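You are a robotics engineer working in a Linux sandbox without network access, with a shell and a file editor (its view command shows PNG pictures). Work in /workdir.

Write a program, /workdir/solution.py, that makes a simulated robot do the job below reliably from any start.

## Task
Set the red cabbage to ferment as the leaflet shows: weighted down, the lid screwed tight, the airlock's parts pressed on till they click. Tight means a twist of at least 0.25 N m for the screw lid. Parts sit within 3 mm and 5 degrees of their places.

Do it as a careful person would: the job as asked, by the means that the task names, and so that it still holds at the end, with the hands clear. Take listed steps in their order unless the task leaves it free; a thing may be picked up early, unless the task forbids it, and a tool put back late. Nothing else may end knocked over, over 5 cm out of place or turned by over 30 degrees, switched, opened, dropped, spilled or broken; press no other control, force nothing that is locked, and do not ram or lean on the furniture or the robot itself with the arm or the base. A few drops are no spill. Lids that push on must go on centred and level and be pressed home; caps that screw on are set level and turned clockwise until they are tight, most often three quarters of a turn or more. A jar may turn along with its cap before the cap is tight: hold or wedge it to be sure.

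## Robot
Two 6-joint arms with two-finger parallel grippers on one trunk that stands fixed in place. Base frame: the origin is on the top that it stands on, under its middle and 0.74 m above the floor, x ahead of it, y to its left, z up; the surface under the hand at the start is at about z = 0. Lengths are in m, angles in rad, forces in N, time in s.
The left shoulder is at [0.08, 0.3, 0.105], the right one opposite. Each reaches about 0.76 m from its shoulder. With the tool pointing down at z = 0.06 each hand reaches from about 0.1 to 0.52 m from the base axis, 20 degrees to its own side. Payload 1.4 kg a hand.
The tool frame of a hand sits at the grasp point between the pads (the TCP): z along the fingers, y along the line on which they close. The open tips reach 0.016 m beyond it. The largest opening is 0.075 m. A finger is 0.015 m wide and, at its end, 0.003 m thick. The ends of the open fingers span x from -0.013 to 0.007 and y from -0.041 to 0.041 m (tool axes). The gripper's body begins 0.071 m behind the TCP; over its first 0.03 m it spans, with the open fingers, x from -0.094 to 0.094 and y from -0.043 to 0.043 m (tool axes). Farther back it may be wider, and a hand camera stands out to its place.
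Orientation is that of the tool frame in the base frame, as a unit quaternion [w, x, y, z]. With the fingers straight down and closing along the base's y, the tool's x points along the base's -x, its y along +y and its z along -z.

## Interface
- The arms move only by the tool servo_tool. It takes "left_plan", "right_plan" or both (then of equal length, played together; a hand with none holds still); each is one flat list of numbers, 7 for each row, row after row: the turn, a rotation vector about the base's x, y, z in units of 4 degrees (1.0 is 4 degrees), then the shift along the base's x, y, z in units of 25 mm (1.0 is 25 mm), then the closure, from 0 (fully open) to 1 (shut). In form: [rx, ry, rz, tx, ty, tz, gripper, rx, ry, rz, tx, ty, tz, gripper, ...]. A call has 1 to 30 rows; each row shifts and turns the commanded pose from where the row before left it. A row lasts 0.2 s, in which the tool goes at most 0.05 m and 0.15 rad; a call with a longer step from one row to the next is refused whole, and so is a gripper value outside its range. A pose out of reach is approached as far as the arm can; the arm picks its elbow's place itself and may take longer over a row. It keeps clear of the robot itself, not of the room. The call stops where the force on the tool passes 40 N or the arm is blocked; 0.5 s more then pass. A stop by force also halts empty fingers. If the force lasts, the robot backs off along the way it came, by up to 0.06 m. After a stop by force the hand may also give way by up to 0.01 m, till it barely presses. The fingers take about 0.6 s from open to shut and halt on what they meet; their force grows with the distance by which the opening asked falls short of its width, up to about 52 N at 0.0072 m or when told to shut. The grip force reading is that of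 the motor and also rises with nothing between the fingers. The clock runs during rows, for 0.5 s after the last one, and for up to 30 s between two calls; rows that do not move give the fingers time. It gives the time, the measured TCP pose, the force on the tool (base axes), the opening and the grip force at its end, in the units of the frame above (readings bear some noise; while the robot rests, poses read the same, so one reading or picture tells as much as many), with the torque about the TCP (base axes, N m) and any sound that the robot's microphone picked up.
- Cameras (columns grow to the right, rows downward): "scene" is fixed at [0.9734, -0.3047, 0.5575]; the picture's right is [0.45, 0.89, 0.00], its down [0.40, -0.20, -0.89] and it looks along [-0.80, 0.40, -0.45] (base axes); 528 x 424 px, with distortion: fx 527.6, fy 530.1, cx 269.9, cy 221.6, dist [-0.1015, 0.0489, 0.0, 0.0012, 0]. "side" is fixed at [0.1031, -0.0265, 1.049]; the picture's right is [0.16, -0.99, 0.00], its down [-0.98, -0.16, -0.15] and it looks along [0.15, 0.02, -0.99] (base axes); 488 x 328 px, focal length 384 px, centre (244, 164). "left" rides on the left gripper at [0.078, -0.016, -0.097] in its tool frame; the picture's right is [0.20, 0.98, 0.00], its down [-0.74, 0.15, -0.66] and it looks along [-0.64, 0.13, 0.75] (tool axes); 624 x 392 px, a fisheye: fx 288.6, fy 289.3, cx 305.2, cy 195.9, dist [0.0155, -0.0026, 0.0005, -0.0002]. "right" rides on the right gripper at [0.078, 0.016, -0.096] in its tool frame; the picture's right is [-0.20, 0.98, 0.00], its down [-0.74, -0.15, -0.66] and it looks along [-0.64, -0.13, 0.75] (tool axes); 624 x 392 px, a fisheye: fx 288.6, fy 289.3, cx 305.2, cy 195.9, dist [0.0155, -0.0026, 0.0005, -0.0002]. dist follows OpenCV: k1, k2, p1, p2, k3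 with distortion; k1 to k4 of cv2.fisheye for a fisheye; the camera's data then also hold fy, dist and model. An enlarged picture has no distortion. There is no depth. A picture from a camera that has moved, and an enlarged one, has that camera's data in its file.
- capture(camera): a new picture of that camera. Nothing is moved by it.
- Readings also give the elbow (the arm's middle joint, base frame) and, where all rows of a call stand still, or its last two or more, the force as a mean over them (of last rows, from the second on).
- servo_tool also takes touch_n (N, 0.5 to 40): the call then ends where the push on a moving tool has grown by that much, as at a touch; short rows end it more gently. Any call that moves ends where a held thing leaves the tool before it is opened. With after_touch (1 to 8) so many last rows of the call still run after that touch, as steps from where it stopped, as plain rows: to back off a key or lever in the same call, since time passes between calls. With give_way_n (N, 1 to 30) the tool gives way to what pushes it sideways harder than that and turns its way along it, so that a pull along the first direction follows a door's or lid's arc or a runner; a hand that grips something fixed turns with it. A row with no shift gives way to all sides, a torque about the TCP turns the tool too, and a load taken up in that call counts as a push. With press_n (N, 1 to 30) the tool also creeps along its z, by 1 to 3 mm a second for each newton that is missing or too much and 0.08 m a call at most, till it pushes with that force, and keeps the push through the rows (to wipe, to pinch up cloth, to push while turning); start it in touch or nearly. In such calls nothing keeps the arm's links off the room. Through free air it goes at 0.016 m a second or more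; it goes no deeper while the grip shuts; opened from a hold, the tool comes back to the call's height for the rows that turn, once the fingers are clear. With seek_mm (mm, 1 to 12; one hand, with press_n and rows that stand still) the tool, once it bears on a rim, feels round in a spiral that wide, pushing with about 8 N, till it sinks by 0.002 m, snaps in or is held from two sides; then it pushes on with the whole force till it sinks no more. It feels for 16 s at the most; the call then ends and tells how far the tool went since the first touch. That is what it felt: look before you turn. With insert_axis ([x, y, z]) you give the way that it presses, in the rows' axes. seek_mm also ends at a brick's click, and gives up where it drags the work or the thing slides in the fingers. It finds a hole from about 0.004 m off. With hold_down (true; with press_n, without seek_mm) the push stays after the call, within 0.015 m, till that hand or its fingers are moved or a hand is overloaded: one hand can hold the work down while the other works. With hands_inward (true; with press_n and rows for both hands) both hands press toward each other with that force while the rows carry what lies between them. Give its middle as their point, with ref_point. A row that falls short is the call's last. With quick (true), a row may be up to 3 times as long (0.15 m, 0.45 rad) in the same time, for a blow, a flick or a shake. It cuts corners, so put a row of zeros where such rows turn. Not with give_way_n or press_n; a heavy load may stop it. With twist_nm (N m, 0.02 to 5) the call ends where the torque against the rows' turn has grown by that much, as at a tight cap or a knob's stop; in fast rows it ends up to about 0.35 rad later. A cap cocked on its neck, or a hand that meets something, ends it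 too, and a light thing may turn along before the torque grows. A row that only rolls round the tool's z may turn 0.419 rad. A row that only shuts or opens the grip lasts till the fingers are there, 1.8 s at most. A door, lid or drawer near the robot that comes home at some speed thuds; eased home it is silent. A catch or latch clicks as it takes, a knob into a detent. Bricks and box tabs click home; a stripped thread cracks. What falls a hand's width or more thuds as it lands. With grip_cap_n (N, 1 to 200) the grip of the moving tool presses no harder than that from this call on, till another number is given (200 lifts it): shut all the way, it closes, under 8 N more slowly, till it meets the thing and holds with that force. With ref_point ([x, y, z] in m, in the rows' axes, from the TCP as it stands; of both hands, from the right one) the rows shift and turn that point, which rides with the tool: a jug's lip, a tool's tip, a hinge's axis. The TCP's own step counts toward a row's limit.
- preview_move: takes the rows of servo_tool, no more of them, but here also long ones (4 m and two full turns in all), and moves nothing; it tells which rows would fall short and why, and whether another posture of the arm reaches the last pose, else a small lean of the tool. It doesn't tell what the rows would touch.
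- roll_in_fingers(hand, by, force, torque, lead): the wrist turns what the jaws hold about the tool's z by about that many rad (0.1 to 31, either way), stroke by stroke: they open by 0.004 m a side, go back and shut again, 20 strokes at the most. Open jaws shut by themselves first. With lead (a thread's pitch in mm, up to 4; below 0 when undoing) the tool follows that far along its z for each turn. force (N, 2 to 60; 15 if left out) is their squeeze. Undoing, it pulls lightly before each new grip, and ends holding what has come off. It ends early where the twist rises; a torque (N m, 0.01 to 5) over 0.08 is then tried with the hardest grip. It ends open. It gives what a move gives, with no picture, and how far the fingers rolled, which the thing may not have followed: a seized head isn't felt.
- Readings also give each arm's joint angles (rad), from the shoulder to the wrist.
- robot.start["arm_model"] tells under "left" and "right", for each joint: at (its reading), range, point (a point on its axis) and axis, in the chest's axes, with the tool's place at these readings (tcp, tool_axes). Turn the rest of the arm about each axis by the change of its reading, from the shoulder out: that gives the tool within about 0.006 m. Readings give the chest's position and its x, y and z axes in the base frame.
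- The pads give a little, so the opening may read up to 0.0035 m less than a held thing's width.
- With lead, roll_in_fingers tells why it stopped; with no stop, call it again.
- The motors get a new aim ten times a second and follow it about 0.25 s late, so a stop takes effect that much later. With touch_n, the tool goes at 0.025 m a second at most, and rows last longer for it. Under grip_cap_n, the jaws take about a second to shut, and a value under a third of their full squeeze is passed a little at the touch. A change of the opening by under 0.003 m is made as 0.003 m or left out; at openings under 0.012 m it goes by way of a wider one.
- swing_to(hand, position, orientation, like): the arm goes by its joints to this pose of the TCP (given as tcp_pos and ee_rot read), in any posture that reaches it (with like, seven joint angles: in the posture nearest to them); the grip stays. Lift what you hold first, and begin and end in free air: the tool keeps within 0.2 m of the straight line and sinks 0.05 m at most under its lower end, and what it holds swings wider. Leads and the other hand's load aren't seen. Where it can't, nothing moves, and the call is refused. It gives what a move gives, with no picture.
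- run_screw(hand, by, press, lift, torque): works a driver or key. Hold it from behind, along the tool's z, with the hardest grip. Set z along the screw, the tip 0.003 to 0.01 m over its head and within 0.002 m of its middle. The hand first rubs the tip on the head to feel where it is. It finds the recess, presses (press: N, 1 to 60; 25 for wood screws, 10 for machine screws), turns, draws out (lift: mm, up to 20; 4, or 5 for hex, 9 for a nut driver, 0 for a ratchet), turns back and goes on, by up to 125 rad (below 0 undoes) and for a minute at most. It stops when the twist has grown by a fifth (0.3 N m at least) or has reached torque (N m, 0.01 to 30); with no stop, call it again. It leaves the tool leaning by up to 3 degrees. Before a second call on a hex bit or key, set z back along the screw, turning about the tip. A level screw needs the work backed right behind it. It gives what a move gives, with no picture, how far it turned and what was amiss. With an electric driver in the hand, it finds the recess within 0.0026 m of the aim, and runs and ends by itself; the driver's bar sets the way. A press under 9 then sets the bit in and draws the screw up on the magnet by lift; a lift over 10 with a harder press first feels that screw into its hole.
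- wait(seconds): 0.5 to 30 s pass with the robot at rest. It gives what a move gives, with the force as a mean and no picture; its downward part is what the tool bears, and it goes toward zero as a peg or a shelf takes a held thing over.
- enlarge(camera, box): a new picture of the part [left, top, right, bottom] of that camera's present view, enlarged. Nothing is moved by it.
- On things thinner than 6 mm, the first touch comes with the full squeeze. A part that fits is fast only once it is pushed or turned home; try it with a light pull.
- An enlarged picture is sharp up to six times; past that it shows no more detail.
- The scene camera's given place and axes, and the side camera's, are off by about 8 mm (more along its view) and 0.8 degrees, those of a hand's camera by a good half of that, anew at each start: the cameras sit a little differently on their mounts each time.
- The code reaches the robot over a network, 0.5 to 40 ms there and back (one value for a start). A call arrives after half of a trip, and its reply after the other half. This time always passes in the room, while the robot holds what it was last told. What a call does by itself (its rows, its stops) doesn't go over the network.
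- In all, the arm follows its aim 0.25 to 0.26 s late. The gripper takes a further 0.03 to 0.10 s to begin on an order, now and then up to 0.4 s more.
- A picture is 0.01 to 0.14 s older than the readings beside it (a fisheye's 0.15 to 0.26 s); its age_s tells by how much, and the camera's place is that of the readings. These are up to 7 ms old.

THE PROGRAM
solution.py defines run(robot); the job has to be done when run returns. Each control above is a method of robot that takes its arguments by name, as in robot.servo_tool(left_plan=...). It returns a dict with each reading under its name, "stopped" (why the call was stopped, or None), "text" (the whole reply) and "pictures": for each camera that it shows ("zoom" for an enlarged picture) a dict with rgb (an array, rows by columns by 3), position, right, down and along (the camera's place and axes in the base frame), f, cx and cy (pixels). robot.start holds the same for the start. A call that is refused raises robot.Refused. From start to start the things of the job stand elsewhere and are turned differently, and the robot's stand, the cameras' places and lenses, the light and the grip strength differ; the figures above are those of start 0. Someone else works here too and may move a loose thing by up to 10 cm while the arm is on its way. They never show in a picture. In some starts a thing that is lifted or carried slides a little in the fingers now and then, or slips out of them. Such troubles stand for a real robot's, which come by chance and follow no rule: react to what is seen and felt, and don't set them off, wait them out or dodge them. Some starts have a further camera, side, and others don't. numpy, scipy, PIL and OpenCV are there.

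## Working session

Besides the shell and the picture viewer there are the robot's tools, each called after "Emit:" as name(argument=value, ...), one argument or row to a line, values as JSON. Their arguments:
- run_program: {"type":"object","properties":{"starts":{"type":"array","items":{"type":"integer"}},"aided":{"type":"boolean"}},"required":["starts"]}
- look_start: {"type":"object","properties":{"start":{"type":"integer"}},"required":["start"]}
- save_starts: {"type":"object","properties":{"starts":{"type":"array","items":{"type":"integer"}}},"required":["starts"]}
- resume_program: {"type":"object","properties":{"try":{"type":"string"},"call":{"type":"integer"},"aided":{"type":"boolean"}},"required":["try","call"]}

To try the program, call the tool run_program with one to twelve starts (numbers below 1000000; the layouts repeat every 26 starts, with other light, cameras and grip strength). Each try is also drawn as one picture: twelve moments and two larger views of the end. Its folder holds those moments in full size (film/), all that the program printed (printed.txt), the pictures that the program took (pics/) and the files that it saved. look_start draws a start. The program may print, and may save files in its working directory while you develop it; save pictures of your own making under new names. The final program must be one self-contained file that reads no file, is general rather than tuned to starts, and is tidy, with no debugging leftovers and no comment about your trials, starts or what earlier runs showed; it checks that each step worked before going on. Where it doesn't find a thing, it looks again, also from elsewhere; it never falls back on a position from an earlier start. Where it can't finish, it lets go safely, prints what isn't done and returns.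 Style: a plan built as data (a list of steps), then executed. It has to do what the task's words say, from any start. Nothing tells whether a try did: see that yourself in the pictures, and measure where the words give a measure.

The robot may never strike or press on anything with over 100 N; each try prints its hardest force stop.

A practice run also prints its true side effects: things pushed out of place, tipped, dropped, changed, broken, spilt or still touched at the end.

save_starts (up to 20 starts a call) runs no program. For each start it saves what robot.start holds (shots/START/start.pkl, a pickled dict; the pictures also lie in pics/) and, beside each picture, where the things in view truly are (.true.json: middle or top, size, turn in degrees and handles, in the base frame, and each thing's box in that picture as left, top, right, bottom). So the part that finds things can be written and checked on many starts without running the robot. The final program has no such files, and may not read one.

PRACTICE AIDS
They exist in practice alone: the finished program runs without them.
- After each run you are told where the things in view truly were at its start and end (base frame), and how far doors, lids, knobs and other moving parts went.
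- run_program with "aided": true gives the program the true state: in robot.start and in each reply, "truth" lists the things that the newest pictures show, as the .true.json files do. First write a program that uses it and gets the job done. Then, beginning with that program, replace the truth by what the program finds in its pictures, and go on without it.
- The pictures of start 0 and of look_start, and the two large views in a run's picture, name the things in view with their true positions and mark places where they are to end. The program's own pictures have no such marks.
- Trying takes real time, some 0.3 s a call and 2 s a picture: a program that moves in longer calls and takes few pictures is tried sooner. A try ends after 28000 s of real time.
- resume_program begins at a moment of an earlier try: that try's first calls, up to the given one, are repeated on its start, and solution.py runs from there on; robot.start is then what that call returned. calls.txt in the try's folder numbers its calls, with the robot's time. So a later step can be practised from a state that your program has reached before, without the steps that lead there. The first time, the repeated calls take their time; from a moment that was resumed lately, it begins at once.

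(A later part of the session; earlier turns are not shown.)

```bash
cd /workdir && ls && wc -l src/*.py dev/*.py && cat build.sh && cat src/a_head.py
```

```text
an1.py
an2.py
build.sh
dev
kin.py
lg.sh
mont.py
pics
pv.py
runs
shots
solution.py
src
start0
tr.py
   186 src/a_head.py
   268 src/b_vision.py
   165 src/c_arm.py
   268 src/d_world.py
   120 src/e_pilot.py
    93 src/f_lookout.py
   188 src/g_job.py
    16 dev/common.py
    76 dev/lib0.py
    39 dev/m1.py
    38 dev/s1.py
    26 dev/s2.py
    19 dev/s3.py
     8 dev/s4.py
    12 dev/s5.py
    12 dev/s6.py
    21 dev/t1.py
   104 dev/tail.py
    15 dev/v1.py
    16 dev/v2.py
    59 dev/v3.py
    17 dev/v4.py
    24 dev/v5.py
    13 dev/v6.py
    58 dev/v7.py
    28 dev/v8.py
   144 dev/vis0.py
    24 dev/x.py
  2057 total
#!/bin/bash
# usage: build.sh [extra files]  (dev build);  build.sh final
cd /workdir
if [ "$1" = final ]; then cat src/*.py > solution.py; else cat src/*.py dev/tail.py "$@" > solution.py; fi
python3 -c "import ast;ast.parse(open('/workdir/solution.py').read())"
"""Assembles the fermenting jar in the leaflet's order.

Every part is a solid of revolution, so it is found by fitting its outline to the edges in a hand
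camera's picture. The same fits feed one Kalman filter that also learns how far the arms and their
cameras lie from where they are read. One hand works while the other one watches from the side.
"""
from dataclasses import dataclass

import cv2
import numpy as np
from scipy.spatial import ConvexHull
from scipy.spatial.transform import Rotation

MM = 0.001
DEG = np.pi / 180
UP = np.array([0.0, 0.0, 1.0])
BOARD_TOP = 12 * MM
BLOCK_TOP = 40 * MM
FULL_OPENING = 75 * MM
PADS = np.array([1.5, 0, 8.5]) * MM   # where the fingers hold a part, in the tool's frame


# ---------------------------------------------------------------- the parts and the plan

@dataclass(frozen=True)
class Kind:
    """A part's shape as (radius, height) polylines, and how it is held. Lengths are in mm."""
    solid: tuple
    clear: tuple = ()        # polylines that hide nothing: glass and printed lines
    hue: tuple = ()          # range of its hue in degrees, if it has a strong colour
    plain: float = 1         # how well its outline shows
    rest: float = 0          # height of its foot over the board while it waits
    grip_width: float = 0
    grip_height: float = 0   # of the pads over its foot
    grip_side: float = 0     # of the grasp from its axis
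    grip_force: float = 20


KINDS = {
    "jar": Kind(
        solid=((0, 0), (52, 0), (52, 12), (46.1, 12), (46.1, 113.2), (0, 113.2)),
        clear=(((49, 12), (49, 160), (46, 160)),), hue=(285, 350), plain=0.6),
    "plate": Kind(
        solid=((0, 0), (43, 0), (44.5, 1.4), (44.5, 4.6), (4.9, 4.6), (4.9, 39.7), (3, 42.7),
               (0, 42.7)),
        grip_width=10, grip_height=27, grip_force=30),
    "weight": Kind(
        solid=((5.9, 2), (7.9, 0), (24.4, 0), (26, 1.6), (26, 12.6), (24, 14.6), (7.9, 14.6),
               (5.9, 12.6), (5.9, 2)),
        grip_width=52, grip_height=9, grip_force=30),
    "gasket": Kind(
        solid=((40.4, 0), (43.3, 0), (45.5, 3), (45.5, 7.3), (49.5, 7.3), (49.5, 9.6), (40.4, 9.6),
               (40.4, 0)),
        hue=(185, 230), grip_width=9, grip_height=8.5, grip_side=45, grip_force=15),
    "lid": Kind(
        solid=((0, 0), (54.8, 0), (54.8, 18.6), (54.1, 19.7), (17.6, 19.7), (17.6, 43.3),
               (16.9, 43.8), (10.5, 43.8), (8.9, 42.2), (8.9, 20)),
        grip_width=36, grip_height=35, grip_force=45),
    "ring": Kind(
        solid=((19.9, 1.1), (21, 0), (27.9, 0), (27.9, 9.5), (19.9, 9.5), (19.9, 1.1)),
        hue=(75, 165), grip_width=56, grip_height=8, grip_force=15),
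    "bung": Kind(
        solid=((0, 0), (7.3, 0), (8.7, 1.5), (8.7, 14), (13, 14), (13, 24.9), (12, 26), (6.5, 26),
               (4.5, 23.9), (4.5, 14)),
        hue=(2, 22), rest=14, grip_width=26, grip_height=23, grip_force=30),
    "cup": Kind(
        solid=((0, 0), (3, 0), (4.4, 2), (4.4, 21), (5.5, 24.2), (5.5, 63.3), (4, 65.1), (0, 65.1)),
        clear=(((17, 21.2), (17, 24.2), (17, 45), (17, 46.1), (17, 72.2), (16.1, 73), (14.7, 72.6),
                (14.7, 24.2)),),
        rest=7, grip_width=34, grip_height=45, grip_force=25),
    "float": Kind(
        solid=((0, 0), (10.5, 0), (10.5, 29.7), (0, 31)),
        hue=(38, 65), grip_width=21, grip_height=25, grip_force=12),
    "cap": Kind(
        solid=((0, 0), (20.5, 0), (20.5, 10.8), (19.5, 11.8), (0, 11.8)),
        hue=(-15, 12), grip_width=41, grip_height=9, grip_force=20),
}


@dataclass(frozen=True)
class Step:
    """One picture of the leaflet. Heights are those of the part's foot over the base's, in mm."""
    part: str
    base: str
    action: str
    mouth: float   # where the part first meets the base
    seat: float    # where it is home
    fall: float = 0   # how far it slides on by itself where the fingers cannot follow
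    ease: float = 6   # how far each finger opens to let go


PLAN = [
    Step("plate", "jar", "lay", mouth=160, seat=113.2),
    Step("weight 1", "plate", "lay", mouth=42.7, seat=4.8, fall=6, ease=3),
    Step("weight 2", "plate", "lay", mouth=42.7, seat=19.7, fall=1, ease=4),
    Step("gasket", "jar", "lay", mouth=160, seat=152.7, fall=1),
    Step("lid", "jar", "screw", mouth=162.3, seat=150),
    Step("ring", "lid", "lay", mouth=43.8, seat=19.7),
    Step("bung", "lid", "press", mouth=43.8, seat=29.8),
    Step("cup", "bung", "press", mouth=26, seat=5),
    Step("float", "cup", "lay", mouth=73, seat=37, fall=19),
    Step("cap", "cup", "press", mouth=73, seat=64),
]


class Setback(Exception):
    """Something did not work; the step may be tried again."""


# ---------------------------------------------------------------- geometry

def rot(vector):
    return cv2.Rodrigues(np.asarray(vector, float))[0]


def rotvec(matrix):
    return Rotation.from_matrix(matrix).as_rotvec()


def unit(v):
    return v / (np.linalg.norm(v, axis=-1, keepdims=True) + 1e-12)


def angle_between(a, b):
    return float(np.arccos(np.clip(a @ b, -1, 1)))


def turn_onto(a, b):
    """The smallest rotation that takes the direction a to the direction b."""
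    return rot(unit(np.cross(a, b)) * angle_between(a, b))


def attitude(heading, tilt):
    """Tool axes with the fingers raised from straight down by tilt, toward heading."""
    return rot([0, 0, heading]) @ rot([0, -tilt, 0]) @ np.diag([-1.0, 1.0, -1.0])


def spread(across, up, tilt=0.0, spin=0.0):
    """Covariance of a twist (shift, turn) from standard deviations."""
    return np.diag([across, across, up, tilt, tilt, spin]) ** 2


def transfer(lever, axes=np.eye(3)):
    """Takes a twist given in these axes to the base's axes and to a pivot that lies lever away."""
    matrix = np.kron(np.eye(2), axes)
    matrix[:3, 3:] = np.cross(axes.T, lever).T
    return matrix


class Pose:
    def __init__(self, p=(0, 0, 0), R=np.eye(3)):
        self.p, self.R = np.array(p, float), R

    def __matmul__(self, other):
        return Pose(self.p + self.R @ other.p, self.R @ other.R)

    def __add__(self, shift):
        return Pose(self.p + shift, self.R)

    @property
    def axis(self):
        return self.R[:, 2]

    def inverse(self):
        return Pose(-self.p @ self.R, self.R.T)

    def outer(self, points):
        return self.p + np.asarray(points) @ self.R.T

    def inner(self, points):
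        return (points - self.p) @ self.R

    def moved(self, twist, pivot=None):
        pivot = self.p if pivot is None else pivot
        turn = rot(twist[3:])
        return Pose(pivot + twist[:3] + turn @ (self.p - pivot), turn @ self.R)

    def twist_to(self, other):
        return np.r_[other.p - self.p, rotvec(other.R @ self.R.T)]


def camera_pose(picture):
    axes = np.c_[picture["right"], picture["down"], picture["along"]]
    return Pose(picture["position"], Rotation.from_matrix(axes).as_matrix())
```

```bash
cd /workdir && cat src/g_job.py && cat dev/tail.py
```

```text
# ---------------------------------------------------------------- the job

@dataclass
class Grasp:
    arm: Arm
    hold: Pose            # the tool in the part's frame
    attitude: np.ndarray  # the tool's axes while it puts the part in


def hold_of(kind, spin, tilt, side):
    axes = attitude(spin, tilt)
    pads = kind.grip_height * MM * UP + side * kind.grip_side * MM * axes[:, 1]
    return Pose(pads - axes @ PADS, axes)


class Job:
    STROKE = 75 * DEG

    def __init__(self, robot):
        self.world = World([Arm(robot, "left"), Arm(robot, "right")])
        self.pilot = Pilot(self.world)
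        self.lookout = Lookout(self.world, self.pilot)

    def opening(self, part, gap=11 * MM):
        return min(part.kind.grip_width * MM + 2 * gap, FULL_OPENING)

    def choose_grasp(self, part, base, step):
        """The hand, tilt and headings that suit both taking the part and putting it in."""
        kind, options = part.kind, []
        sweep = [-self.STROKE / 2, self.STROKE / 2] if step.action == "screw" else [0]
        for arm in sorted(self.world.arms, key=lambda a: np.linalg.norm(a.foot - part.pose.p)):
            for tilt in np.arange(10, 61, 5) * DEG:
                if options and tilt > options[0][1] + 11 * DEG:
                    break
                for side in (-1, 1) if kind.grip_side else (0,):
                    def putting(spin):
                        tools = [hold_of(kind, spin + turn, tilt, side) + base.pose.p + z * MM * UP
                                 for z in (step.mouth + 8, step.seat) for turn in sweep]
                        return self.pilot.awkwardness(arm, tools, self.opening(part),
                                                      [part, *self.world.assembly()])

                    def taking(spin):
                        tool = part.pose @ hold_of(kind, spin, tilt, side)
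                        return self.pilot.awkwardness(arm, [tool], self.opening(part), [part])

                    put_cost, heading = cheapest(putting, arm.heading(base.pose.p), 15 * DEG, 1)
                    if put_cost == np.inf:
                        continue
                    take_cost, spin = cheapest(taking, arm.heading(part.pose.p), 15 * DEG, 7)
                    if take_cost < np.inf:
                        grasp = Grasp(arm, hold_of(kind, spin, tilt, side), attitude(heading + sweep[-1], tilt))
                        options.append((put_cost + take_cost + 3 * tilt, tilt, grasp))
            if options:
                return min(options, key=lambda option: option[0])[2]
        raise Setback(f"no hand reaches the {part.name}")

    def take(self, part, grasp):
        world, arm = self.world, grasp.arm
        hover = part.shape.height - part.kind.grip_height * MM + 30 * MM
        self.pilot.travel(arm, part.pose @ grasp.hold + hover * UP, self.opening(part))
        for height in (12 * MM, MM):
            world.unsettle(part)
            self.lookout.locate(arm, part)
            self.pilot.glide(arm, part.pose @ grasp.hold + height * UP, pace=10 * MM, rest=1)
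        self.pilot.settle(arm, part.pose @ grasp.hold, tolerance=MM)
        self.seize(arm, part, grasp.hold.outer(PADS))
        part.grasp = grasp
        arm.play([arm.reading + (40 if part.kind.rest else 15) * MM * UP], pace=8 * MM)

    def seize(self, arm, part, middle):
        """Shuts the fingers on a part, which brings this point of it midway between them."""
        arm.grip(part.kind.grip_force)
        held = self.world.tool(arm).inverse() @ part.pose
        self.world.put(part, held + [0, -held.outer(middle)[1], 0], np.zeros((6, 6)), holder=arm)
        self.world.unsettle(part, 0.7)
        self.check_held(part)

    def check_held(self, part):
        if abs(part.holder.opening - part.kind.grip_width * MM) > 5 * MM:
            self.world.forget(part)
            raise Setback(f"the {part.name} is not between the fingers")

    def tool_for(self, part, base, height, axes):
        """The tool's pose that holds the part upright at a height over the base's foot."""
        axes = turn_onto(axes @ part.pose.axis, UP) @ axes
        return Pose(base.pose.outer(height * MM * UP) - axes @ part.pose.p, axes)

    def offer(self, part, base, step):
        """Brings the part right over its base."""
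        world, arm, axes = self.world, part.holder, part.grasp.attitude
        self.pilot.travel(arm, self.tool_for(part, base, step.mouth + 22, axes))
        for height, doubt in ((step.mouth + 9, 1), (step.mouth + 2.5, 0.4)):
            self.check_held(part)
            world.unsettle(base, doubt)
            world.unsettle(part, doubt)
            seen = self.lookout.watch([world.partner(arm), arm], part, base)
            if len(seen) < 2:
                raise Setback(f"not seen")
            self.pilot.settle(arm, self.tool_for(part, base, height, axes), part.pose.p, 2 * doubt * MM)

    def height_of(self, part, base):
        return (self.world.pose(part).p - base.pose.p)[2] / MM

    def lower(self, part, base, height):
        arm = part.holder
        tool = self.world.tool(arm) + (height - self.height_of(part, base)) * MM * UP
        return self.pilot.glide(arm, tool, pace=4 * MM, rest=1)

    def glance(self, part, base):
        """Has the idle hand see how a held part sits on its base."""
        self.world.strain(part.holder)
        self.world.unsettle(part)
        self.world.unsettle(base, 0.4)
        return self.lookout.watch([self.world.partner(part.holder)], part, base)

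    def release(self, part, base, step):
        world, arm = self.world, part.holder
        arm.open(self.opening(part, step.ease * MM))
        world.put(part, Pose(base.pose.outer(step.seat * MM * UP)),
                  spread(1.2 * MM, 2.5 * MM, 2 * DEG), base=base)
        part.fitted = True
        top = max(each.pose.p[2] + each.shape.height for each in world.assembly())
        arm.play([arm.reading + (top + 28 * MM - world.tool(arm).p[2]) * UP], pace=8 * MM, rest=1)
        self.lookout.watch([world.partner(arm), arm], part, base)

    def lay(self, part, base, step):
        self.lower(part, base, step.seat + step.fall)
        self.glance(part, base)
        self.release(part, base, step)

    def press(self, part, base, step):
        arm = part.holder
        self.lower(part, base, step.seat)
        self.glance(part, base)
        for force in (6, 12, 18, 24):
            here, loaded = arm.reading, arm.bearing_down(arm.reading, force)
            reply = arm.play([loaded], pace=10 * MM, rest=1)
            self.glance(part, base)
            arm.play([here], start=loaded, pace=20 * MM)
            if "click" in reply["text"]:
                break
        self.release(part, base, step)

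    def arc(self, arm, pivot, angle):
        """Poses, as the motors read them, that swing the tool about an upright axis."""
        tool, angles = self.world.tool(arm), np.linspace(0, angle, int(abs(angle) / (6.5 * DEG)) + 2)
        return [self.world.reading_for(arm, tool.moved(np.r_[0, 0, 0, a * UP], pivot)) for a in angles]

    def screw(self, part, base, step):
        arm, world = part.holder, self.world
        self.lower(part, base, step.seat + 2)
        self.glance(part, base)
        for stroke in range(7):
            arc = self.arc(arm, world.pose(part).p, -self.STROKE)
            loaded = [arm.bearing_down(pose, 9) for pose in arc]
            arm.play(loaded[:1], start=arc[0], pace=15 * MM)
            reply = arm.play(loaded[1:], start=loaded[0], twist_nm=0.45)
            if not reply["stopped"]:
                arm.play(arc[-1:], start=loaded[-1], pace=20 * MM)
            self.glance(part, base)
            if reply["stopped"]:
                break
            arm.open(self.opening(part, 9 * MM))
            pose = Pose(base.pose.outer(self.height_of(part, base) * MM * UP))
            world.put(part, pose, spread(MM, MM, DEG), base=base)
            middle = part.kind.grip_height * MM * UP
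            arm.play([each + 2 * MM * UP for each in self.arc(arm, pose.p, self.STROKE)[1:]])
            axes = part.grasp.attitude
            self.pilot.settle(arm, Pose(pose.outer(middle) - axes @ PADS, axes), tolerance=MM)
            self.seize(arm, part, middle)
        self.release(part, base, step)

    def carry_out(self, step):
        part, base = self.world.parts[step.part], self.world.parts[step.base]
        self.lookout.search()
        if part.pose is None or base.pose is None:
            raise Setback("not found")
        grasp = self.choose_grasp(part, base, step)
        self.lookout.stand_by(self.world.partner(grasp.arm))
        self.take(part, grasp)
        self.offer(part, base, step)
        getattr(self, step.action)(part, base, step)


def run(robot):
    job = Job(robot)
    for step in PLAN:
        job.carry_out(step)


# ================================================================ development only
import pickle, time, traceback, os, base64
np.set_printoptions(precision=1, suppress=True, linewidth=220)
TRUE = {'jar': 'red cabbage jar', 'plate': 'press plate', 'weight': 'stoneware weight', 'gasket': 'silicone gasket', 'lid': 'screw lid', 'ring': 'month ring', 'bung': 'rubber bung', 'cup': 'airlock cup', 'float': 'airlock float', 'cap': 'airlock cap'}
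T0 = time.time()
class Spy:
    def __init__(s, robot):
        s.r, s.start, s.Refused, s.n, s.truth, s.calls, s.job, s.states = robot, robot.start, robot.Refused, 0, None, [], None, {}
    def __getattr__(s, name):
        def call(**k):
            s.n += 1
            r = getattr(s.r, name)(**k)
            if r.get('truth'): s.truth = r['truth']
            s.calls.append((s.n, name, k, {a: b for a, b in r.items() if a != 'pictures'}))
            if name == 'enlarge':
                s.pic = r['pictures']['zoom']
            elif name == 'servo_tool':
                h = 'left' if 'left_plan' in k else 'right'; rows = np.reshape(k[h + '_plan'], (-1, 7))
                extra = [l for l in r['text'].split('\n') if l and not l.startswith(('left_', 'right_', 'chest', 'clock', 'left joints', 'right joints'))]
                print(f"  #{s.n} t{r['clock']:.0f}/{time.time() - T0:.0f} {h[0]} n{len(rows)} d{rows[:, 3:6].sum(0) * 25} r{rows[:, :3].sum(0) * 4} -> {np.array(r[h + '_tcp_pos']) * 1e3} w{r[h + '_width'] * 1e3:.1f}/{r[h + '_finger_force']:.0f} F{np.array(r[h + '_wrist_force'])} T{r[h + '_torque']}", {a: b for a, b in k.items() if 'plan' not in a} or '', r['stopped'] or '', extra or '')
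            else:
                print(f'  #{s.n}', name, k, r['stopped'])
            return r
        return call
def snapshot(job):
    w = job.world; nm = lambda x: x.name if x else None
    return pickle.dumps(dict(state=w.state, cov=w.covariance.astype('f8'), last=w.last_joints, sockets={p.name: v for p, v in w.sockets.items()}, sur=w.surroundings,
        parts={n: (p.pose and (p.pose.p, p.pose.R), nm(p.holder), p.fitted) for n, p in w.parts.items()},
        grasps={n: (p.grasp.arm.name, p.grasp.hold.p, p.grasp.hold.R, p.grasp.attitude) for n, p in w.parts.items() if p.grasp},
        arms={a.name: dict(closure=a.closure) for a in w.arms}))
def restore(job, blob):
    d = pickle.loads(blob); w = job.world; A = {a.name: a for a in w.arms}
    w.state, w.covariance, w.last_joints, w.surroundings = d['state'], d['cov'], d['last'], d['sur']
    w.sockets = {w.parts[n]: v for n, v in d['sockets'].items()}
    for n, (pose, h, f) in d['parts'].items():
        p = w.parts[n]; p.pose, p.holder, p.fitted = pose and Pose(*pose), A.get(h), f
    for n, g in d.get('grasps', {}).items(): w.parts[n].grasp = Grasp(A[g[0]], Pose(g[1], g[2]), g[3])
    for n, a in d['arms'].items(): A[n].closure = a['closure']
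def instrument(job, spy):
    w = job.world; spy.job = job; cur = {}
    def flush():
        if cur.get('im') is not None: cv2.imwrite('ov_%03d.jpg' % cur['n'], cur['im'][::-1, ::-1], [1, 88])
    op = w.photograph
    def photograph(arm, pts):
        flush(); v = op(arm, pts); v.n = spy.n; v.ov = np.ascontiguousarray(spy.pic['rgb'][..., ::-1]); cur.update(n=spy.n, im=v.ov)
        pickle.dump((snapshot(job), arm.name, {a.name: (a.reading.p, a.reading.R, a.joints, a.opening) for a in w.arms}, spy.pic, spy.truth), open('pic_%03d.pkl' % spy.n, 'wb'))
        return v
    w.photograph = photograph
    oc, oo = w.compare, w.observe
    def compare(arm, view, part):
        r = oc(arm, view, part); cur['m'] = r
        if r[0].support > 0 and cur.get('draw'):
            seen = (w.camera(arm).inverse() @ w.pose(part)).moved(r[0].twist)
            for u in view.project(view.outline(part.shape, seen, w.screens(arm, part), 9)[0]): cv2.circle(view.ov, tuple(int(x * 8) for x in u), 7, (0, 255, 0) if r[0].support > .33 else (0, 0, 255), -1, cv2.LINE_AA, 3)
        return r
    def observe(arm, view, part, *a, **k):
        cur['draw'] = 1; ok = oo(arm, view, part, *a, **k); cur['draw'] = 0; m, _, doubt = cur['m']; P = w.pose(part); c = P.outer(part.shape.height / 2 * UP); msg = ''
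        T = [t for t in spy.truth or [] if t['name'] == TRUE[part.name.split()[0]]]
        if T:
            t = min(T, key=lambda t: np.linalg.norm(c - t['centre'])); msg = f"err{(c - t['centre']) * 1e3} truetilt {t['tilt']} yaw {t.get('yaw')}"
        print(f"    @{view.n} {arm.name[0]} {part.name} {'ok' if ok else 'MISS'} s{m.support:.2f} x{m.twist @ np.linalg.solve(doubt, m.twist):.0f} tw{m.twist[:3] * 1e3}{m.twist[3:] / DEG} at{P.p * 1e3} lean{P.axis[:2] / DEG} {msg}")
        return ok
    w.compare, w.observe = compare, observe
    of = w.observe_fingers
    def fingers(arm, view):
        ok = of(arm, view); print(f'    @{view.n} fingers', ok, w.state[w.at[arm.name, 'mount']][:3] * 1e3); return ok
    w.observe_fingers = fingers
    def wrap(name):
        f = getattr(job, name)
        def g(*a, **k):
            open('state_%03d.pkl' % spy.n, 'wb').write(snapshot(job))
            print(f'== {name} after #{spy.n}', getattr(a[0], 'name', getattr(a[0], 'part', '')) if a else '', 'cpu %.0f' % time.process_time())
            try: r = f(*a, **k)
            except Setback as e:
                print('!! SETBACK in', name, e); raise
            if isinstance(r, Grasp): print('   grasp', r.arm.name, 'tilt %.0f' % (angle_between(r.hold.axis, -UP) / DEG), 'spin %.0f' % (np.arctan2(r.hold.axis[1], r.hold.axis[0]) / DEG))
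            return r
        setattr(job, name, g)
    for n in WRAP:
        if hasattr(job, n): wrap(n)
    return flush
WRAP = ['carry_out', 'attempt', 'choose_grasp', 'take', 'offer', 'lay', 'press', 'screw', 'release', 'tighten', 'push_home', 'check', 'turn_over', 'recover']
RESUME = None
def experiment(job, spy): 
    if hasattr(job, 'work'): return job.work(PLAN)
    for step in PLAN:
        if not job.world.parts[step.part].fitted: job.carry_out(step)
def run(robot):
    spy = Spy(robot)
    if RESUME:
        first = pickle.load(open(f'/workdir/runs/{RESUME[0]}/first.pkl', 'rb')); spy.start = first
    pickle.dump(spy.start, open('first.pkl', 'wb'))
    job = Job(spy)
    if RESUME:
        restore(job, open(f'/workdir/runs/{RESUME[0]}/state_%03d.pkl' % RESUME[1], 'rb').read()); spy.n = RESUME[1]
        r = spy.wait(seconds=0.5)
        for a in job.world.arms: a.note(r)
    flush = instrument(job, spy)
    try: experiment(job, spy)
    except Exception: print(traceback.format_exc()[-900:])
    finally:
        flush(); pickle.dump(spy.calls, open('calls.pkl', 'wb')); print('-' * 2500)
```

```bash
cd /workdir && cat src/b_vision.py src/c_arm.py
```

```text
# ---------------------------------------------------------------- shapes and pictures

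class Revolved:
    """A solid of revolution about its z axis."""

    def __init__(self, kind):
        self.solid = np.array(kind.solid) * MM
        self.lines = [self.solid] + [np.array(line) * MM for line in kind.clear]
        corners = np.unique(np.vstack(self.lines), axis=0)
        self.radius, self.height = corners.max(axis=0)
        self.size = max(self.radius, self.height / 2)
        wide, high = (corners > np.array([self.radius, self.height]) - 3.5 * MM).T
        self.shoulders = {(self.radius, corners[wide, 1].max()), (corners[high, 0].max(), self.height)}

    def edges(self, eye, spacing):
        """Points and tangents on its rims and on its outline as seen from eye."""
        rows = []
        bearing, away = np.arctan2(eye[1], eye[0]), np.hypot(eye[0], eye[1]) + 1e-9
        for line in self.lines:
            for r, z in np.unique(line[line[:, 0] > 0], axis=0):
                a = np.linspace(0, 2 * np.pi, int(np.clip(6.3 * r / spacing, 10, 400)), False)
                cos, sin = np.cos(a), np.sin(a)
                rows.append(np.c_[r * cos, r * sin, z + 0 * a, -sin, cos, 0 * a])
            for (r0, z0), (r1, z1) in zip(line, line[1:]):
                count = int(abs(z1 - z0) * away / np.linalg.norm(eye) / spacing)
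                graze = (r0 + (r1 - r0) * (eye[2] - z0) / (z1 - z0)) / away if count else 1
                if abs(graze) < 1:
                    for a in bearing + np.arccos(graze) * np.array([-1, 1]):
                        out = np.array([np.cos(a), np.sin(a), 0])
                        rows.append(segment(r0 * out + z0 * UP, r1 * out + z1 * UP, count))
        return np.hsplit(np.vstack(rows), 2)

    def hides(self, points, eye):
        x, y, z = points.T
        dx, dy, dz = unit(eye - points).T
        hidden = np.zeros(len(points), bool)
        for (r0, z0), (r1, z1) in zip(self.solid, self.solid[1:]):
            if z0 == z1:
                t = (z0 - z) / (dz + 1e-12)
                r = np.hypot(x + t * dx, y + t * dy)
                hidden |= (t > 0.6 * MM) & ((r - r0) * (r - r1) < 0)
                continue
            slope = (r1 - r0) / (z1 - z0)
            r, dr = r0 + slope * (z - z0), slope * dz
            a, b = dx * dx + dy * dy - dr * dr + 1e-12, x * dx + y * dy - r * dr
            square = b * b - a * (x * x + y * y - r * r)
            for t in (np.outer([-1, 1], np.sqrt(np.abs(square))) - b) / a:
                height = z + t * dz
                hidden |= (square > 0) & (t > 0.6 * MM) & ((height - z0) * (height - z1) < 0)
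        return hidden


class Fingers:
    """The two fingers at some opening, in the tool's frame."""
    OUTLINE = MM * np.array([(6.8, 22.8, -59.5), (8.6, 20.9, -51), (8.2, 6.3, -15.2),
                             (7.8, 1.7, 12.1), (6.5, -0.5, 13), (-5, -0.9, 11.3),
                             (-43.8, 0.9, -33.5)])
    SECTIONS = [[(x, y, z) for x in (back, 9.5) for y in (-1, thick)]
                for back, thick, z in ((-5, 3, 14), (-30, 7.5, -15), (-70, 27, -60))]
    HULLS = [ConvexHull(MM * np.array(a + b)).equations for a, b in zip(SECTIONS, SECTIONS[1:])]
    height = 0.0

    def __init__(self, opening):
        self.half = np.array([0, opening / 2, 0])

    def edges(self, eye, spacing):
        rows = []
        for side in (-1, 1):
            corners = (self.OUTLINE + self.half) * [1, side, 1]
            for a, b in zip(corners, corners[1:]):
                rows.append(segment(a, b, int(1.5 * np.linalg.norm(b - a) / spacing) + 2))
        return np.hsplit(np.vstack(rows), 2)

    def hides(self, points, eye):
        hidden = np.zeros(len(points), bool)
        for mirror in ([1, 1, 1], [1, -1, 1]):
            for planes in self.HULLS:
                outside = (points * mirror - self.half) @ planes[:, :3].T + planes[:, 3]
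                rate = ((eye - points) * mirror) @ planes[:, :3].T + 1e-12
                enter = np.where(rate < 0, -outside / rate, 0).max(axis=1, initial=0)
                leave = np.where(rate > 0, -outside / rate, 1).min(axis=1, initial=1)
                hidden |= enter < leave
        return hidden


def segment(a, b, count):
    share = (np.arange(count)[:, None] + 0.5) / count
    return np.c_[a + share * (b - a), np.tile(unit(b - a), (count, 1))]


@dataclass
class Match:
    """How a shape has to move to lie on a picture's edges."""
    twist: np.ndarray
    information: np.ndarray
    support: float = 0.0


class View:
    """An enlarged picture from a hand's camera. Poses are given in the camera's frame."""
    DIRECTIONS = 12
    FEWEST_POINTS = 25
    LENIENCE = 1.6   # the search goes this much farther than the doubt suggests

    def __init__(self, picture):
        self.f = picture["f"]
        self.centre = np.array([picture["cx"], picture["cy"]]) - 0.5
        self.image = cv2.GaussianBlur(np.asarray(picture["rgb"], np.float32), (0, 0), 0.8)
        self.size = np.array(self.image.shape[1::-1])
        self.maps = {}

    def project(self, points):
        return self.centre + self.f * points[..., :2] / np.maximum(points[..., 2:], MM)

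    def shows(self, points):
        pixels = self.project(points)
        return ((pixels > 4) & (pixels < self.size - 5)).all(axis=-1)

    def motion(self, points, pivot):
        """Pixels that each point moves per unit of twist about pivot."""
        shift = np.zeros((len(points), 2, 3))
        shift[:, 0, 0] = shift[:, 1, 1] = 1
        shift[:, :, 2] = -points[:, :2] / points[:, 2:]
        shift *= self.f / points[:, 2, None, None]
        return np.concatenate([shift, np.cross((points - pivot)[:, None], shift)], axis=2)

    def outline(self, shape, pose, screens=(), spacing=5):
        """Visible edge points of a shape, with their normals in the picture."""
        distance = np.linalg.norm(pose.outer(shape.height * UP))
        points, tangents = shape.edges(pose.inverse().p, spacing * distance / self.f)
        points, tangents = pose.outer(points), tangents @ pose.R.T
        keep = np.flatnonzero(self.shows(points))
        for screen, place in [(shape, pose), *screens][isinstance(shape, Fingers):]:
            keep = keep[~screen.hides(place.inner(points[keep]), place.inverse().p)]
        points = points[keep]
        along = unit(self.project(points + 1e-4 * tangents[keep]) - self.project(points))
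        return points, along[:, ::-1] * [-1, 1]

    @staticmethod
    def strength(gradient, brightness):
        return gradient ** 2 / (gradient ** 2 + (0.02 * (brightness + 40)) ** 2)

    def edges_across(self, pixels, normals, reach):
        """Offsets and strengths of the edges met along each normal."""
        steps = np.arange(-reach - 2, reach + 3)
        lines = pixels[:, None] + steps[:, None] * normals[:, None]
        aside = normals[:, None, ::-1] * [1, -1]
        colour = np.mean([cv2.remap(self.image, np.float32(lines + k * aside), None,
                                    cv2.INTER_LINEAR, borderMode=cv2.BORDER_REPLICATE)
                          for k in (-2, 0, 2)], axis=0)
        slope = np.linalg.norm(colour[:, 2:] - colour[:, :-2], axis=2) / 2
        before, here, after = slope[:, :-2], slope[:, 1:-1], slope[:, 2:]
        peak = (here > before) & (here >= after)
        fine = peak * 0.5 * (before - after) / np.minimum(before - 2 * here + after, -1e-6)
        return steps[2:-2] + fine, peak * self.strength(here, colour[:, 2:-2].mean(axis=2))

    def edge_maps(self, slack):
        """Edge strength for each direction, widened by slack pixels."""
        if not self.maps:
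            gx, gy = (cv2.Sobel(self.image, -1, k, 1 - k) / 8 for k in (1, 0))
            cos, sin = (gx * gx - gy * gy).sum(axis=2), 2 * (gx * gy).sum(axis=2)
            slope, angle = np.sqrt(np.hypot(cos, sin)), np.arctan2(sin, cos) / 2
            y, x = np.indices(slope.shape, dtype=np.float32)
            edge = self.strength(slope, self.image.mean(axis=2))
            for k in (-1, 1):
                edge *= slope >= cv2.remap(slope, x + k * np.cos(angle), y + k * np.sin(angle), 1)
            self.maps[0] = [np.float32(edge * np.clip(6 * np.cos(2 * (angle - a)) - 4.5, 0, 1))
                            for a in np.linspace(0, np.pi, self.DIRECTIONS, False, dtype="f")]
        if slack not in self.maps:
            box = np.ones((2 * slack + 1,) * 2, np.uint8)
            wide = np.array([cv2.blur(cv2.dilate(m, box), (2 * slack - 1,) * 2)
                             for m in self.maps[0]])
            self.maps[slack] = wide - 0.5 * np.roll(wide, self.DIRECTIONS // 2, axis=0)
        return self.maps[slack]

    def rough_support(self, pixels, normals, slack):
        """Edge strength near each of several placings of one outline."""
        angle = np.arctan2(normals[:, 1], normals[:, 0])
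        direction = np.round(angle * self.DIRECTIONS / np.pi).astype(int) % self.DIRECTIONS
        x, y = (np.clip(pixels[..., k] + 0.5, 0, self.size[k] - 1).astype(int) for k in (0, 1))
        return self.edge_maps(slack)[direction, y, x].mean(axis=-1)

    def match(self, shape, pose, covariance, screens=()):
        """The likeliest twist about the shape's origin, given the twist's covariance."""
        points, normals = self.outline(shape, pose, screens)
        if len(points) < self.FEWEST_POINTS:
            return Match(np.zeros(6), np.zeros((6, 6)))
        some = slice(None, None, len(points) // 200 + 1)
        root, prior = np.linalg.cholesky(covariance), np.linalg.inv(covariance)
        lenient = prior / self.LENIENCE ** 2
        seeds = self.seeds(points[some], normals[some], pose.p, self.LENIENCE * root)
        best = max((self.refine(shape, pose, lenient, screens, seed) for seed in seeds),
                   key=lambda m: m.support - 0.004 * m.twist @ lenient @ m.twist)
        twist = np.linalg.solve(best.information + prior, (best.information + lenient) @ best.twist)
        return Match(twist, best.information, best.support)

    def seeds(self, points, normals, pivot, root, slack=4):
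        """A few distinct twists that roughly fit, from a random search that narrows down."""
        pixels = np.float32(self.project(points))
        motion = self.motion(points, pivot) @ root
        across = np.einsum("ni,nij->nj", normals, motion)
        power, modes = np.linalg.eigh(across.T @ across / len(points))
        scale = np.sqrt(np.maximum(power, 1e-9))
        motion = np.float32(motion @ modes).reshape(-1, 6)

        def score(z):
            placings = pixels + (np.float32(z) @ motion.T).reshape(*z.shape[:-1], -1, 2)
            return self.rough_support(placings, normals, slack) - 0.003 * (z * z).sum(axis=-1)

        random = np.random.default_rng(0)
        z = random.normal(size=(int(np.clip(8 * power[-1], 300, 9000)), 6))
        z *= np.where(scale > 0.4 * scale[-1], 1.3, 0.8)
        scores = score(z)
        for keep, stride in ((80, 1.2), (50, 0.8), (40, 0.5), (30, 0.3)):
            jitter = random.normal(size=(keep, 30, 6)) * np.minimum(stride * slack / scale, 0.7)
            jitter[:, 0] = 0
            brood = z[np.argsort(-scores)[:keep], None] + jitter
            scores = score(brood)
            z, scores = brood[np.arange(keep), scores.argmax(axis=1)], scores.max(axis=1)
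        chosen = [np.zeros(6)]
        for candidate in z[np.argsort(-scores)]:
            if all(np.linalg.norm((candidate - c) * scale) > 0.6 * slack for c in chosen):
                chosen.append(candidate)
        return [root @ modes @ c for c in chosen[:5]]

    def refine(self, shape, pose, prior, screens, twist):
        for width in (3, 2, 1.2, 0.8):
            moved = pose.moved(twist)
            points, normals = self.outline(shape, moved, screens)
            if len(points) < self.FEWEST_POINTS:
                return Match(twist, np.zeros((6, 6)))
            offsets, strengths = self.edges_across(self.project(points), normals, int(3 * width + 2))
            rows = np.einsum("ni,nij->nj", normals, self.motion(points, moved.p))
            change = np.zeros(6)
            for _ in range(8):
                miss = offsets - (rows @ change)[:, None]
                pull = strengths * np.exp(-0.5 * (miss / width) ** 2)
                total = pull.sum(axis=1)
                aim = (pull * offsets).sum(axis=1) / (total + 1e-9)
                weight = 0.3 * total / (total + 0.25) / width ** 2
                information = rows.T @ (rows * weight[:, None])
                change = np.linalg.solve(information + prior,
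                                         rows.T @ (weight * aim) - prior @ twist)
            twist = twist + change
        return Match(twist, information, self.support(shape, pose.moved(twist), screens))

    def support(self, shape, pose, screens):
        """The share of the outline that has an edge under it, beyond what chance would give."""
        points, normals = self.outline(shape, pose, screens)
        if len(points) < self.FEWEST_POINTS:
            return 0.0
        pixels = self.project(points)
        outward = np.sign(((pixels - pixels.mean(axis=0)) * normals).sum(axis=1, keepdims=True))
        offsets, strengths = self.edges_across(pixels, normals * outward, 20)

        def share(aside):
            return (strengths * np.exp(-0.5 * ((offsets - aside) / 1.2) ** 2)).max(axis=1).mean()

        chance = np.median([share(aside) for aside in range(6, 20, 2)])
        return (share(0) - chance) / (1 - chance)

    def has_hue(self, points, hue):
        x, y = np.moveaxis(np.clip(self.project(points), 0, self.size - 1).astype(int), -1, 0)
        hsv = cv2.cvtColor(self.image[y, x].reshape(-1, 1, 3) / 255, cv2.COLOR_RGB2HSV)[:, 0]
        fits = ((hsv[:, 0] - hue[0]) % 360 < hue[1] - hue[0]) & (hsv[:, 1] > 0.2)
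        return fits.reshape(x.shape)


# ---------------------------------------------------------------- an arm as its motors tell it

class Arm:
    JOINTS = [0, 1, 3, 4, 5, 6]
    LIMIT_MARGIN = 0.05
    ROWS_PER_CALL = 30
    STIFFNESS = np.array([350, 350, 350, 13, 13, 10])   # N m per rad
    FINGER = MM * np.array([(5, 1, 10, 3), (-3, 1, 9, 3), (4, 2, -2, 4), (-12, 2, -2, 4),
                            (4, 3, -15, 5), (-22, 3, -15, 5)]
                           + [(x, 7, -32, 8) for x in (2, -17, -35)]
                           + [(x, 12, -55, 14) for x in (-2, -28, -54, -80)])
    HAND = MM * np.array([(x, y, -78, 20) for x in (-15, -45, -75) for y in (-30, 30)]
                         + [(-44, 0, -110, 35), (-44, 0, -160, 40)])

    def __init__(self, robot, name):
        self.robot, self.name = robot, name
        model, chest = robot.start["arm_model"][name], np.array(robot.start["chest position"])
        self.home = np.array(model["at"])[self.JOINTS]
        self.low, self.high = np.array(model["range"])[self.JOINTS].T
        self.points = np.array(model["point"])[self.JOINTS] + chest
        self.axes = unit(np.array(model["axis"])[self.JOINTS])
        tool_axes = Rotation.from_matrix(np.array(model["tool_axes"]).T).as_matrix()
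        self.tool = Pose(chest + model["tcp"], tool_axes)
        self.foot = self.points[0] * [1, 1, 0]
        self.side = np.sign(self.foot[1])
        self.closure = 0.0
        self.note(robot.start)
        self.lens = robot.start["pictures"][name]
        self.mount = self.reading.inverse() @ camera_pose(self.lens)

    def note(self, reply):
        turn = Rotation.from_quat(np.roll(reply[self.name + "_ee_rot"], -1))
        self.reading = Pose(reply[self.name + "_tcp_pos"], turn.as_matrix())
        self.joints = np.array(reply[self.name + "_joint angles"])[self.JOINTS]
        self.opening = reply[self.name + "_width"]
        self.force = np.array(reply[self.name + "_wrist_force"])
        self.torque = np.array(reply[self.name + "_torque"])

    def heading(self, point):
        return np.arctan2(point[1] - self.foot[1], point[0] - self.foot[0])

    def links(self, joints):
        """The frame at each joint, then the tool's."""
        frames, carried = [], Pose()
        for point, axis, change in zip(self.points, self.axes, joints - self.home):
            frames.append(Pose(carried.outer(point), carried.R))
            turn = rot(axis * change)
            carried = carried @ Pose(point - turn @ point, turn)
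        return frames + [carried @ self.tool]

    def jacobian(self, links):
        axes = np.array([link.R @ axis for link, axis in zip(links, self.axes)])
        levers = links[-1].p - np.array([link.p for link in links[:-1]])
        return np.c_[np.cross(axes, levers), axes].T

    def solve(self, pose):
        """Joint angles for a pose, and how far they stay from their limits (below 0: no reach)."""
        joints = self.home.copy()
        joints[0] = self.heading(pose.p) * self.axes[0, 2]
        for _ in range(25):
            links = self.links(joints)
            miss, J = links[-1].twist_to(pose), self.jacobian(links)
            if np.abs(miss).max() < 1e-5:
                room = np.minimum(joints - self.low, self.high - joints)
                return joints, room.min() - self.LIMIT_MARGIN
            change = np.linalg.solve(J.T @ J + 1e-6 * np.eye(6), J.T @ miss)
            joints = joints + change * min(1, 0.5 / np.abs(change).max())
        return joints, -1.0

    def within_limits(self, joints):
        return np.clip(joints, self.low + self.LIMIT_MARGIN, self.high - self.LIMIT_MARGIN)

    def ascent(self, joints, height):
        """Postures that raise the tool straight up, as far as the joints allow."""
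        postures = [joints]
        while len(postures) < 20:
            links = self.links(postures[-1])
            rise, J = min(height - links[-1].p[2], 25 * MM), self.jacobian(links)
            if rise < 2 * MM:
                break
            change = np.linalg.solve(J.T @ J + 3e-4 * np.eye(6), J[2] * rise)
            postures.append(self.within_limits(postures[-1] + change))
        return postures

    def error_modes(self, joints):
        """The tool's twist for one standard deviation of each way in which an arm is off."""
        links = self.links(joints)
        J, tool = self.jacobian(links), links[-1]
        masses = [(1, 1.4, (links[1].p + links[2].p) / 2), (2, 1.0, (links[2].p + links[3].p) / 2),
                  (3, 0.45, links[4].p), (5, 1.0, tool.outer([-0.044, 0, -0.11]))]
        load = [sum(9.8 * mass * np.cross(UP, place - links[j].p) @ J[3:, j]
                    for last, mass, place in masses if last >= j) for j in range(6)]
        modes = [J * [0.015, 0.015, 0.015, 0.04, 0.04, 0.04],
                 J * load * [0, 0.002, 0.002, 0.008, 0.015, 0.01]]
        for link, shift in zip(links, (3, 1, 1, 1, 1, 1, 6)):
            modes.append(transfer(tool.p - link.p, link.R) * ([shift * MM] * 3 + [0.003] * 3))
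        return np.hstack(modes)

    def spheres(self, tool, opening):
        """The fingers, and the rest of the hand, as spheres (x, y, z, radius)."""
        finger = self.FINGER + [0, opening / 2, 0, 0]
        camera = self.mount.outer([0, 0, -14 * MM])
        stalk = [(*(camera + [-0.04, 0, -0.008]), 0.014), (*camera, 0.019)]
        groups = [np.vstack([finger, finger * [1, -1, 1, 1]]), np.vstack([self.HAND, stalk])]
        return [np.c_[tool.outer(group[:, :3]), group[:, 3]] for group in groups]

    def bearing_down(self, pose, force):
        """What to ask of the soft joints so that the tool, held at pose, pushes straight down."""
        joints = self.solve(pose)[0]
        J = transfer(pose.R @ PADS) @ self.jacobian(self.links(joints))
        return self.links(self.within_limits(joints - force * J[2] / self.STIFFNESS))[-1]

    def play(self, poses, rest=0, pace=38 * MM, start=None, **options):
        """Runs through poses (as the motors read them), with a row no longer than pace."""
        rows, last = [], start or self.reading
        for pose in poses:
            shift, turn = np.split(last.twist_to(pose), 2)
            count = int(max(np.linalg.norm(shift), 0.3 * np.linalg.norm(turn)) / pace) + 1
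            rows += [[*turn / (4 * DEG * count), *shift / (25 * MM * count), self.closure]] * count
            last = pose
        rows += [[0] * 6 + [self.closure]] * rest
        for first in range(0, len(rows), self.ROWS_PER_CALL):
            plan = np.ravel(rows[first:first + self.ROWS_PER_CALL]).astype(float).tolist()
            reply = self.robot.servo_tool(**{self.name + "_plan": plan}, **options)
            self.note(reply)
            if reply["stopped"] or "out of reach" in reply["text"]:
                break
        return reply

    def nudge(self, shift, lever):
        """Shifts a point of the tool a little. The wrist is left out, as it sticks."""
        J = self.jacobian(self.links(self.joints))[:, :3]
        change = np.linalg.solve((transfer(lever) @ J)[:3], shift)
        self.play([self.reading.moved(J @ change)])

    def aim_opening(self, opening):
        """The fingers go there along with the next move."""
        self.closure = float(np.clip(1 - opening / FULL_OPENING, 0, 1))

    def open(self, opening):
        self.aim_opening(opening)
        self.play([], rest=1)

    def grip(self, force):
        self.aim_opening(0)
        self.play([], rest=2, grip_cap_n=force)

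    def photograph(self, rays):
        """An enlarged picture of the directions given in the camera's frame."""
        lens = self.lens
        aside = np.hypot(rays[:, :1], rays[:, 1:2]) + 1e-9
        off_axis = np.arctan2(aside, rays[:, 2:])
        if lens.get("model") != "fisheye":
            off_axis = np.tan(np.minimum(off_axis, 1.3))
        pixels = [lens["cx"], lens["cy"]] + lens["f"] * off_axis * rays[:, :2] / aside
        size = np.array(lens["rgb"].shape[1::-1])
        low, high = np.clip([pixels.min(axis=0), pixels.max(axis=0)], 0, size)
        half = np.clip((high - low) / 2, 50, 175)
        middle = np.clip((low + high) / 2, half, size - half)
        box = [int(v) for v in np.r_[middle - half, middle + half]]
        picture = self.robot.enlarge(camera=self.name, box=box)["pictures"]["zoom"]
        self.reading = camera_pose(picture) @ self.mount.inverse()
        return View(picture)
```

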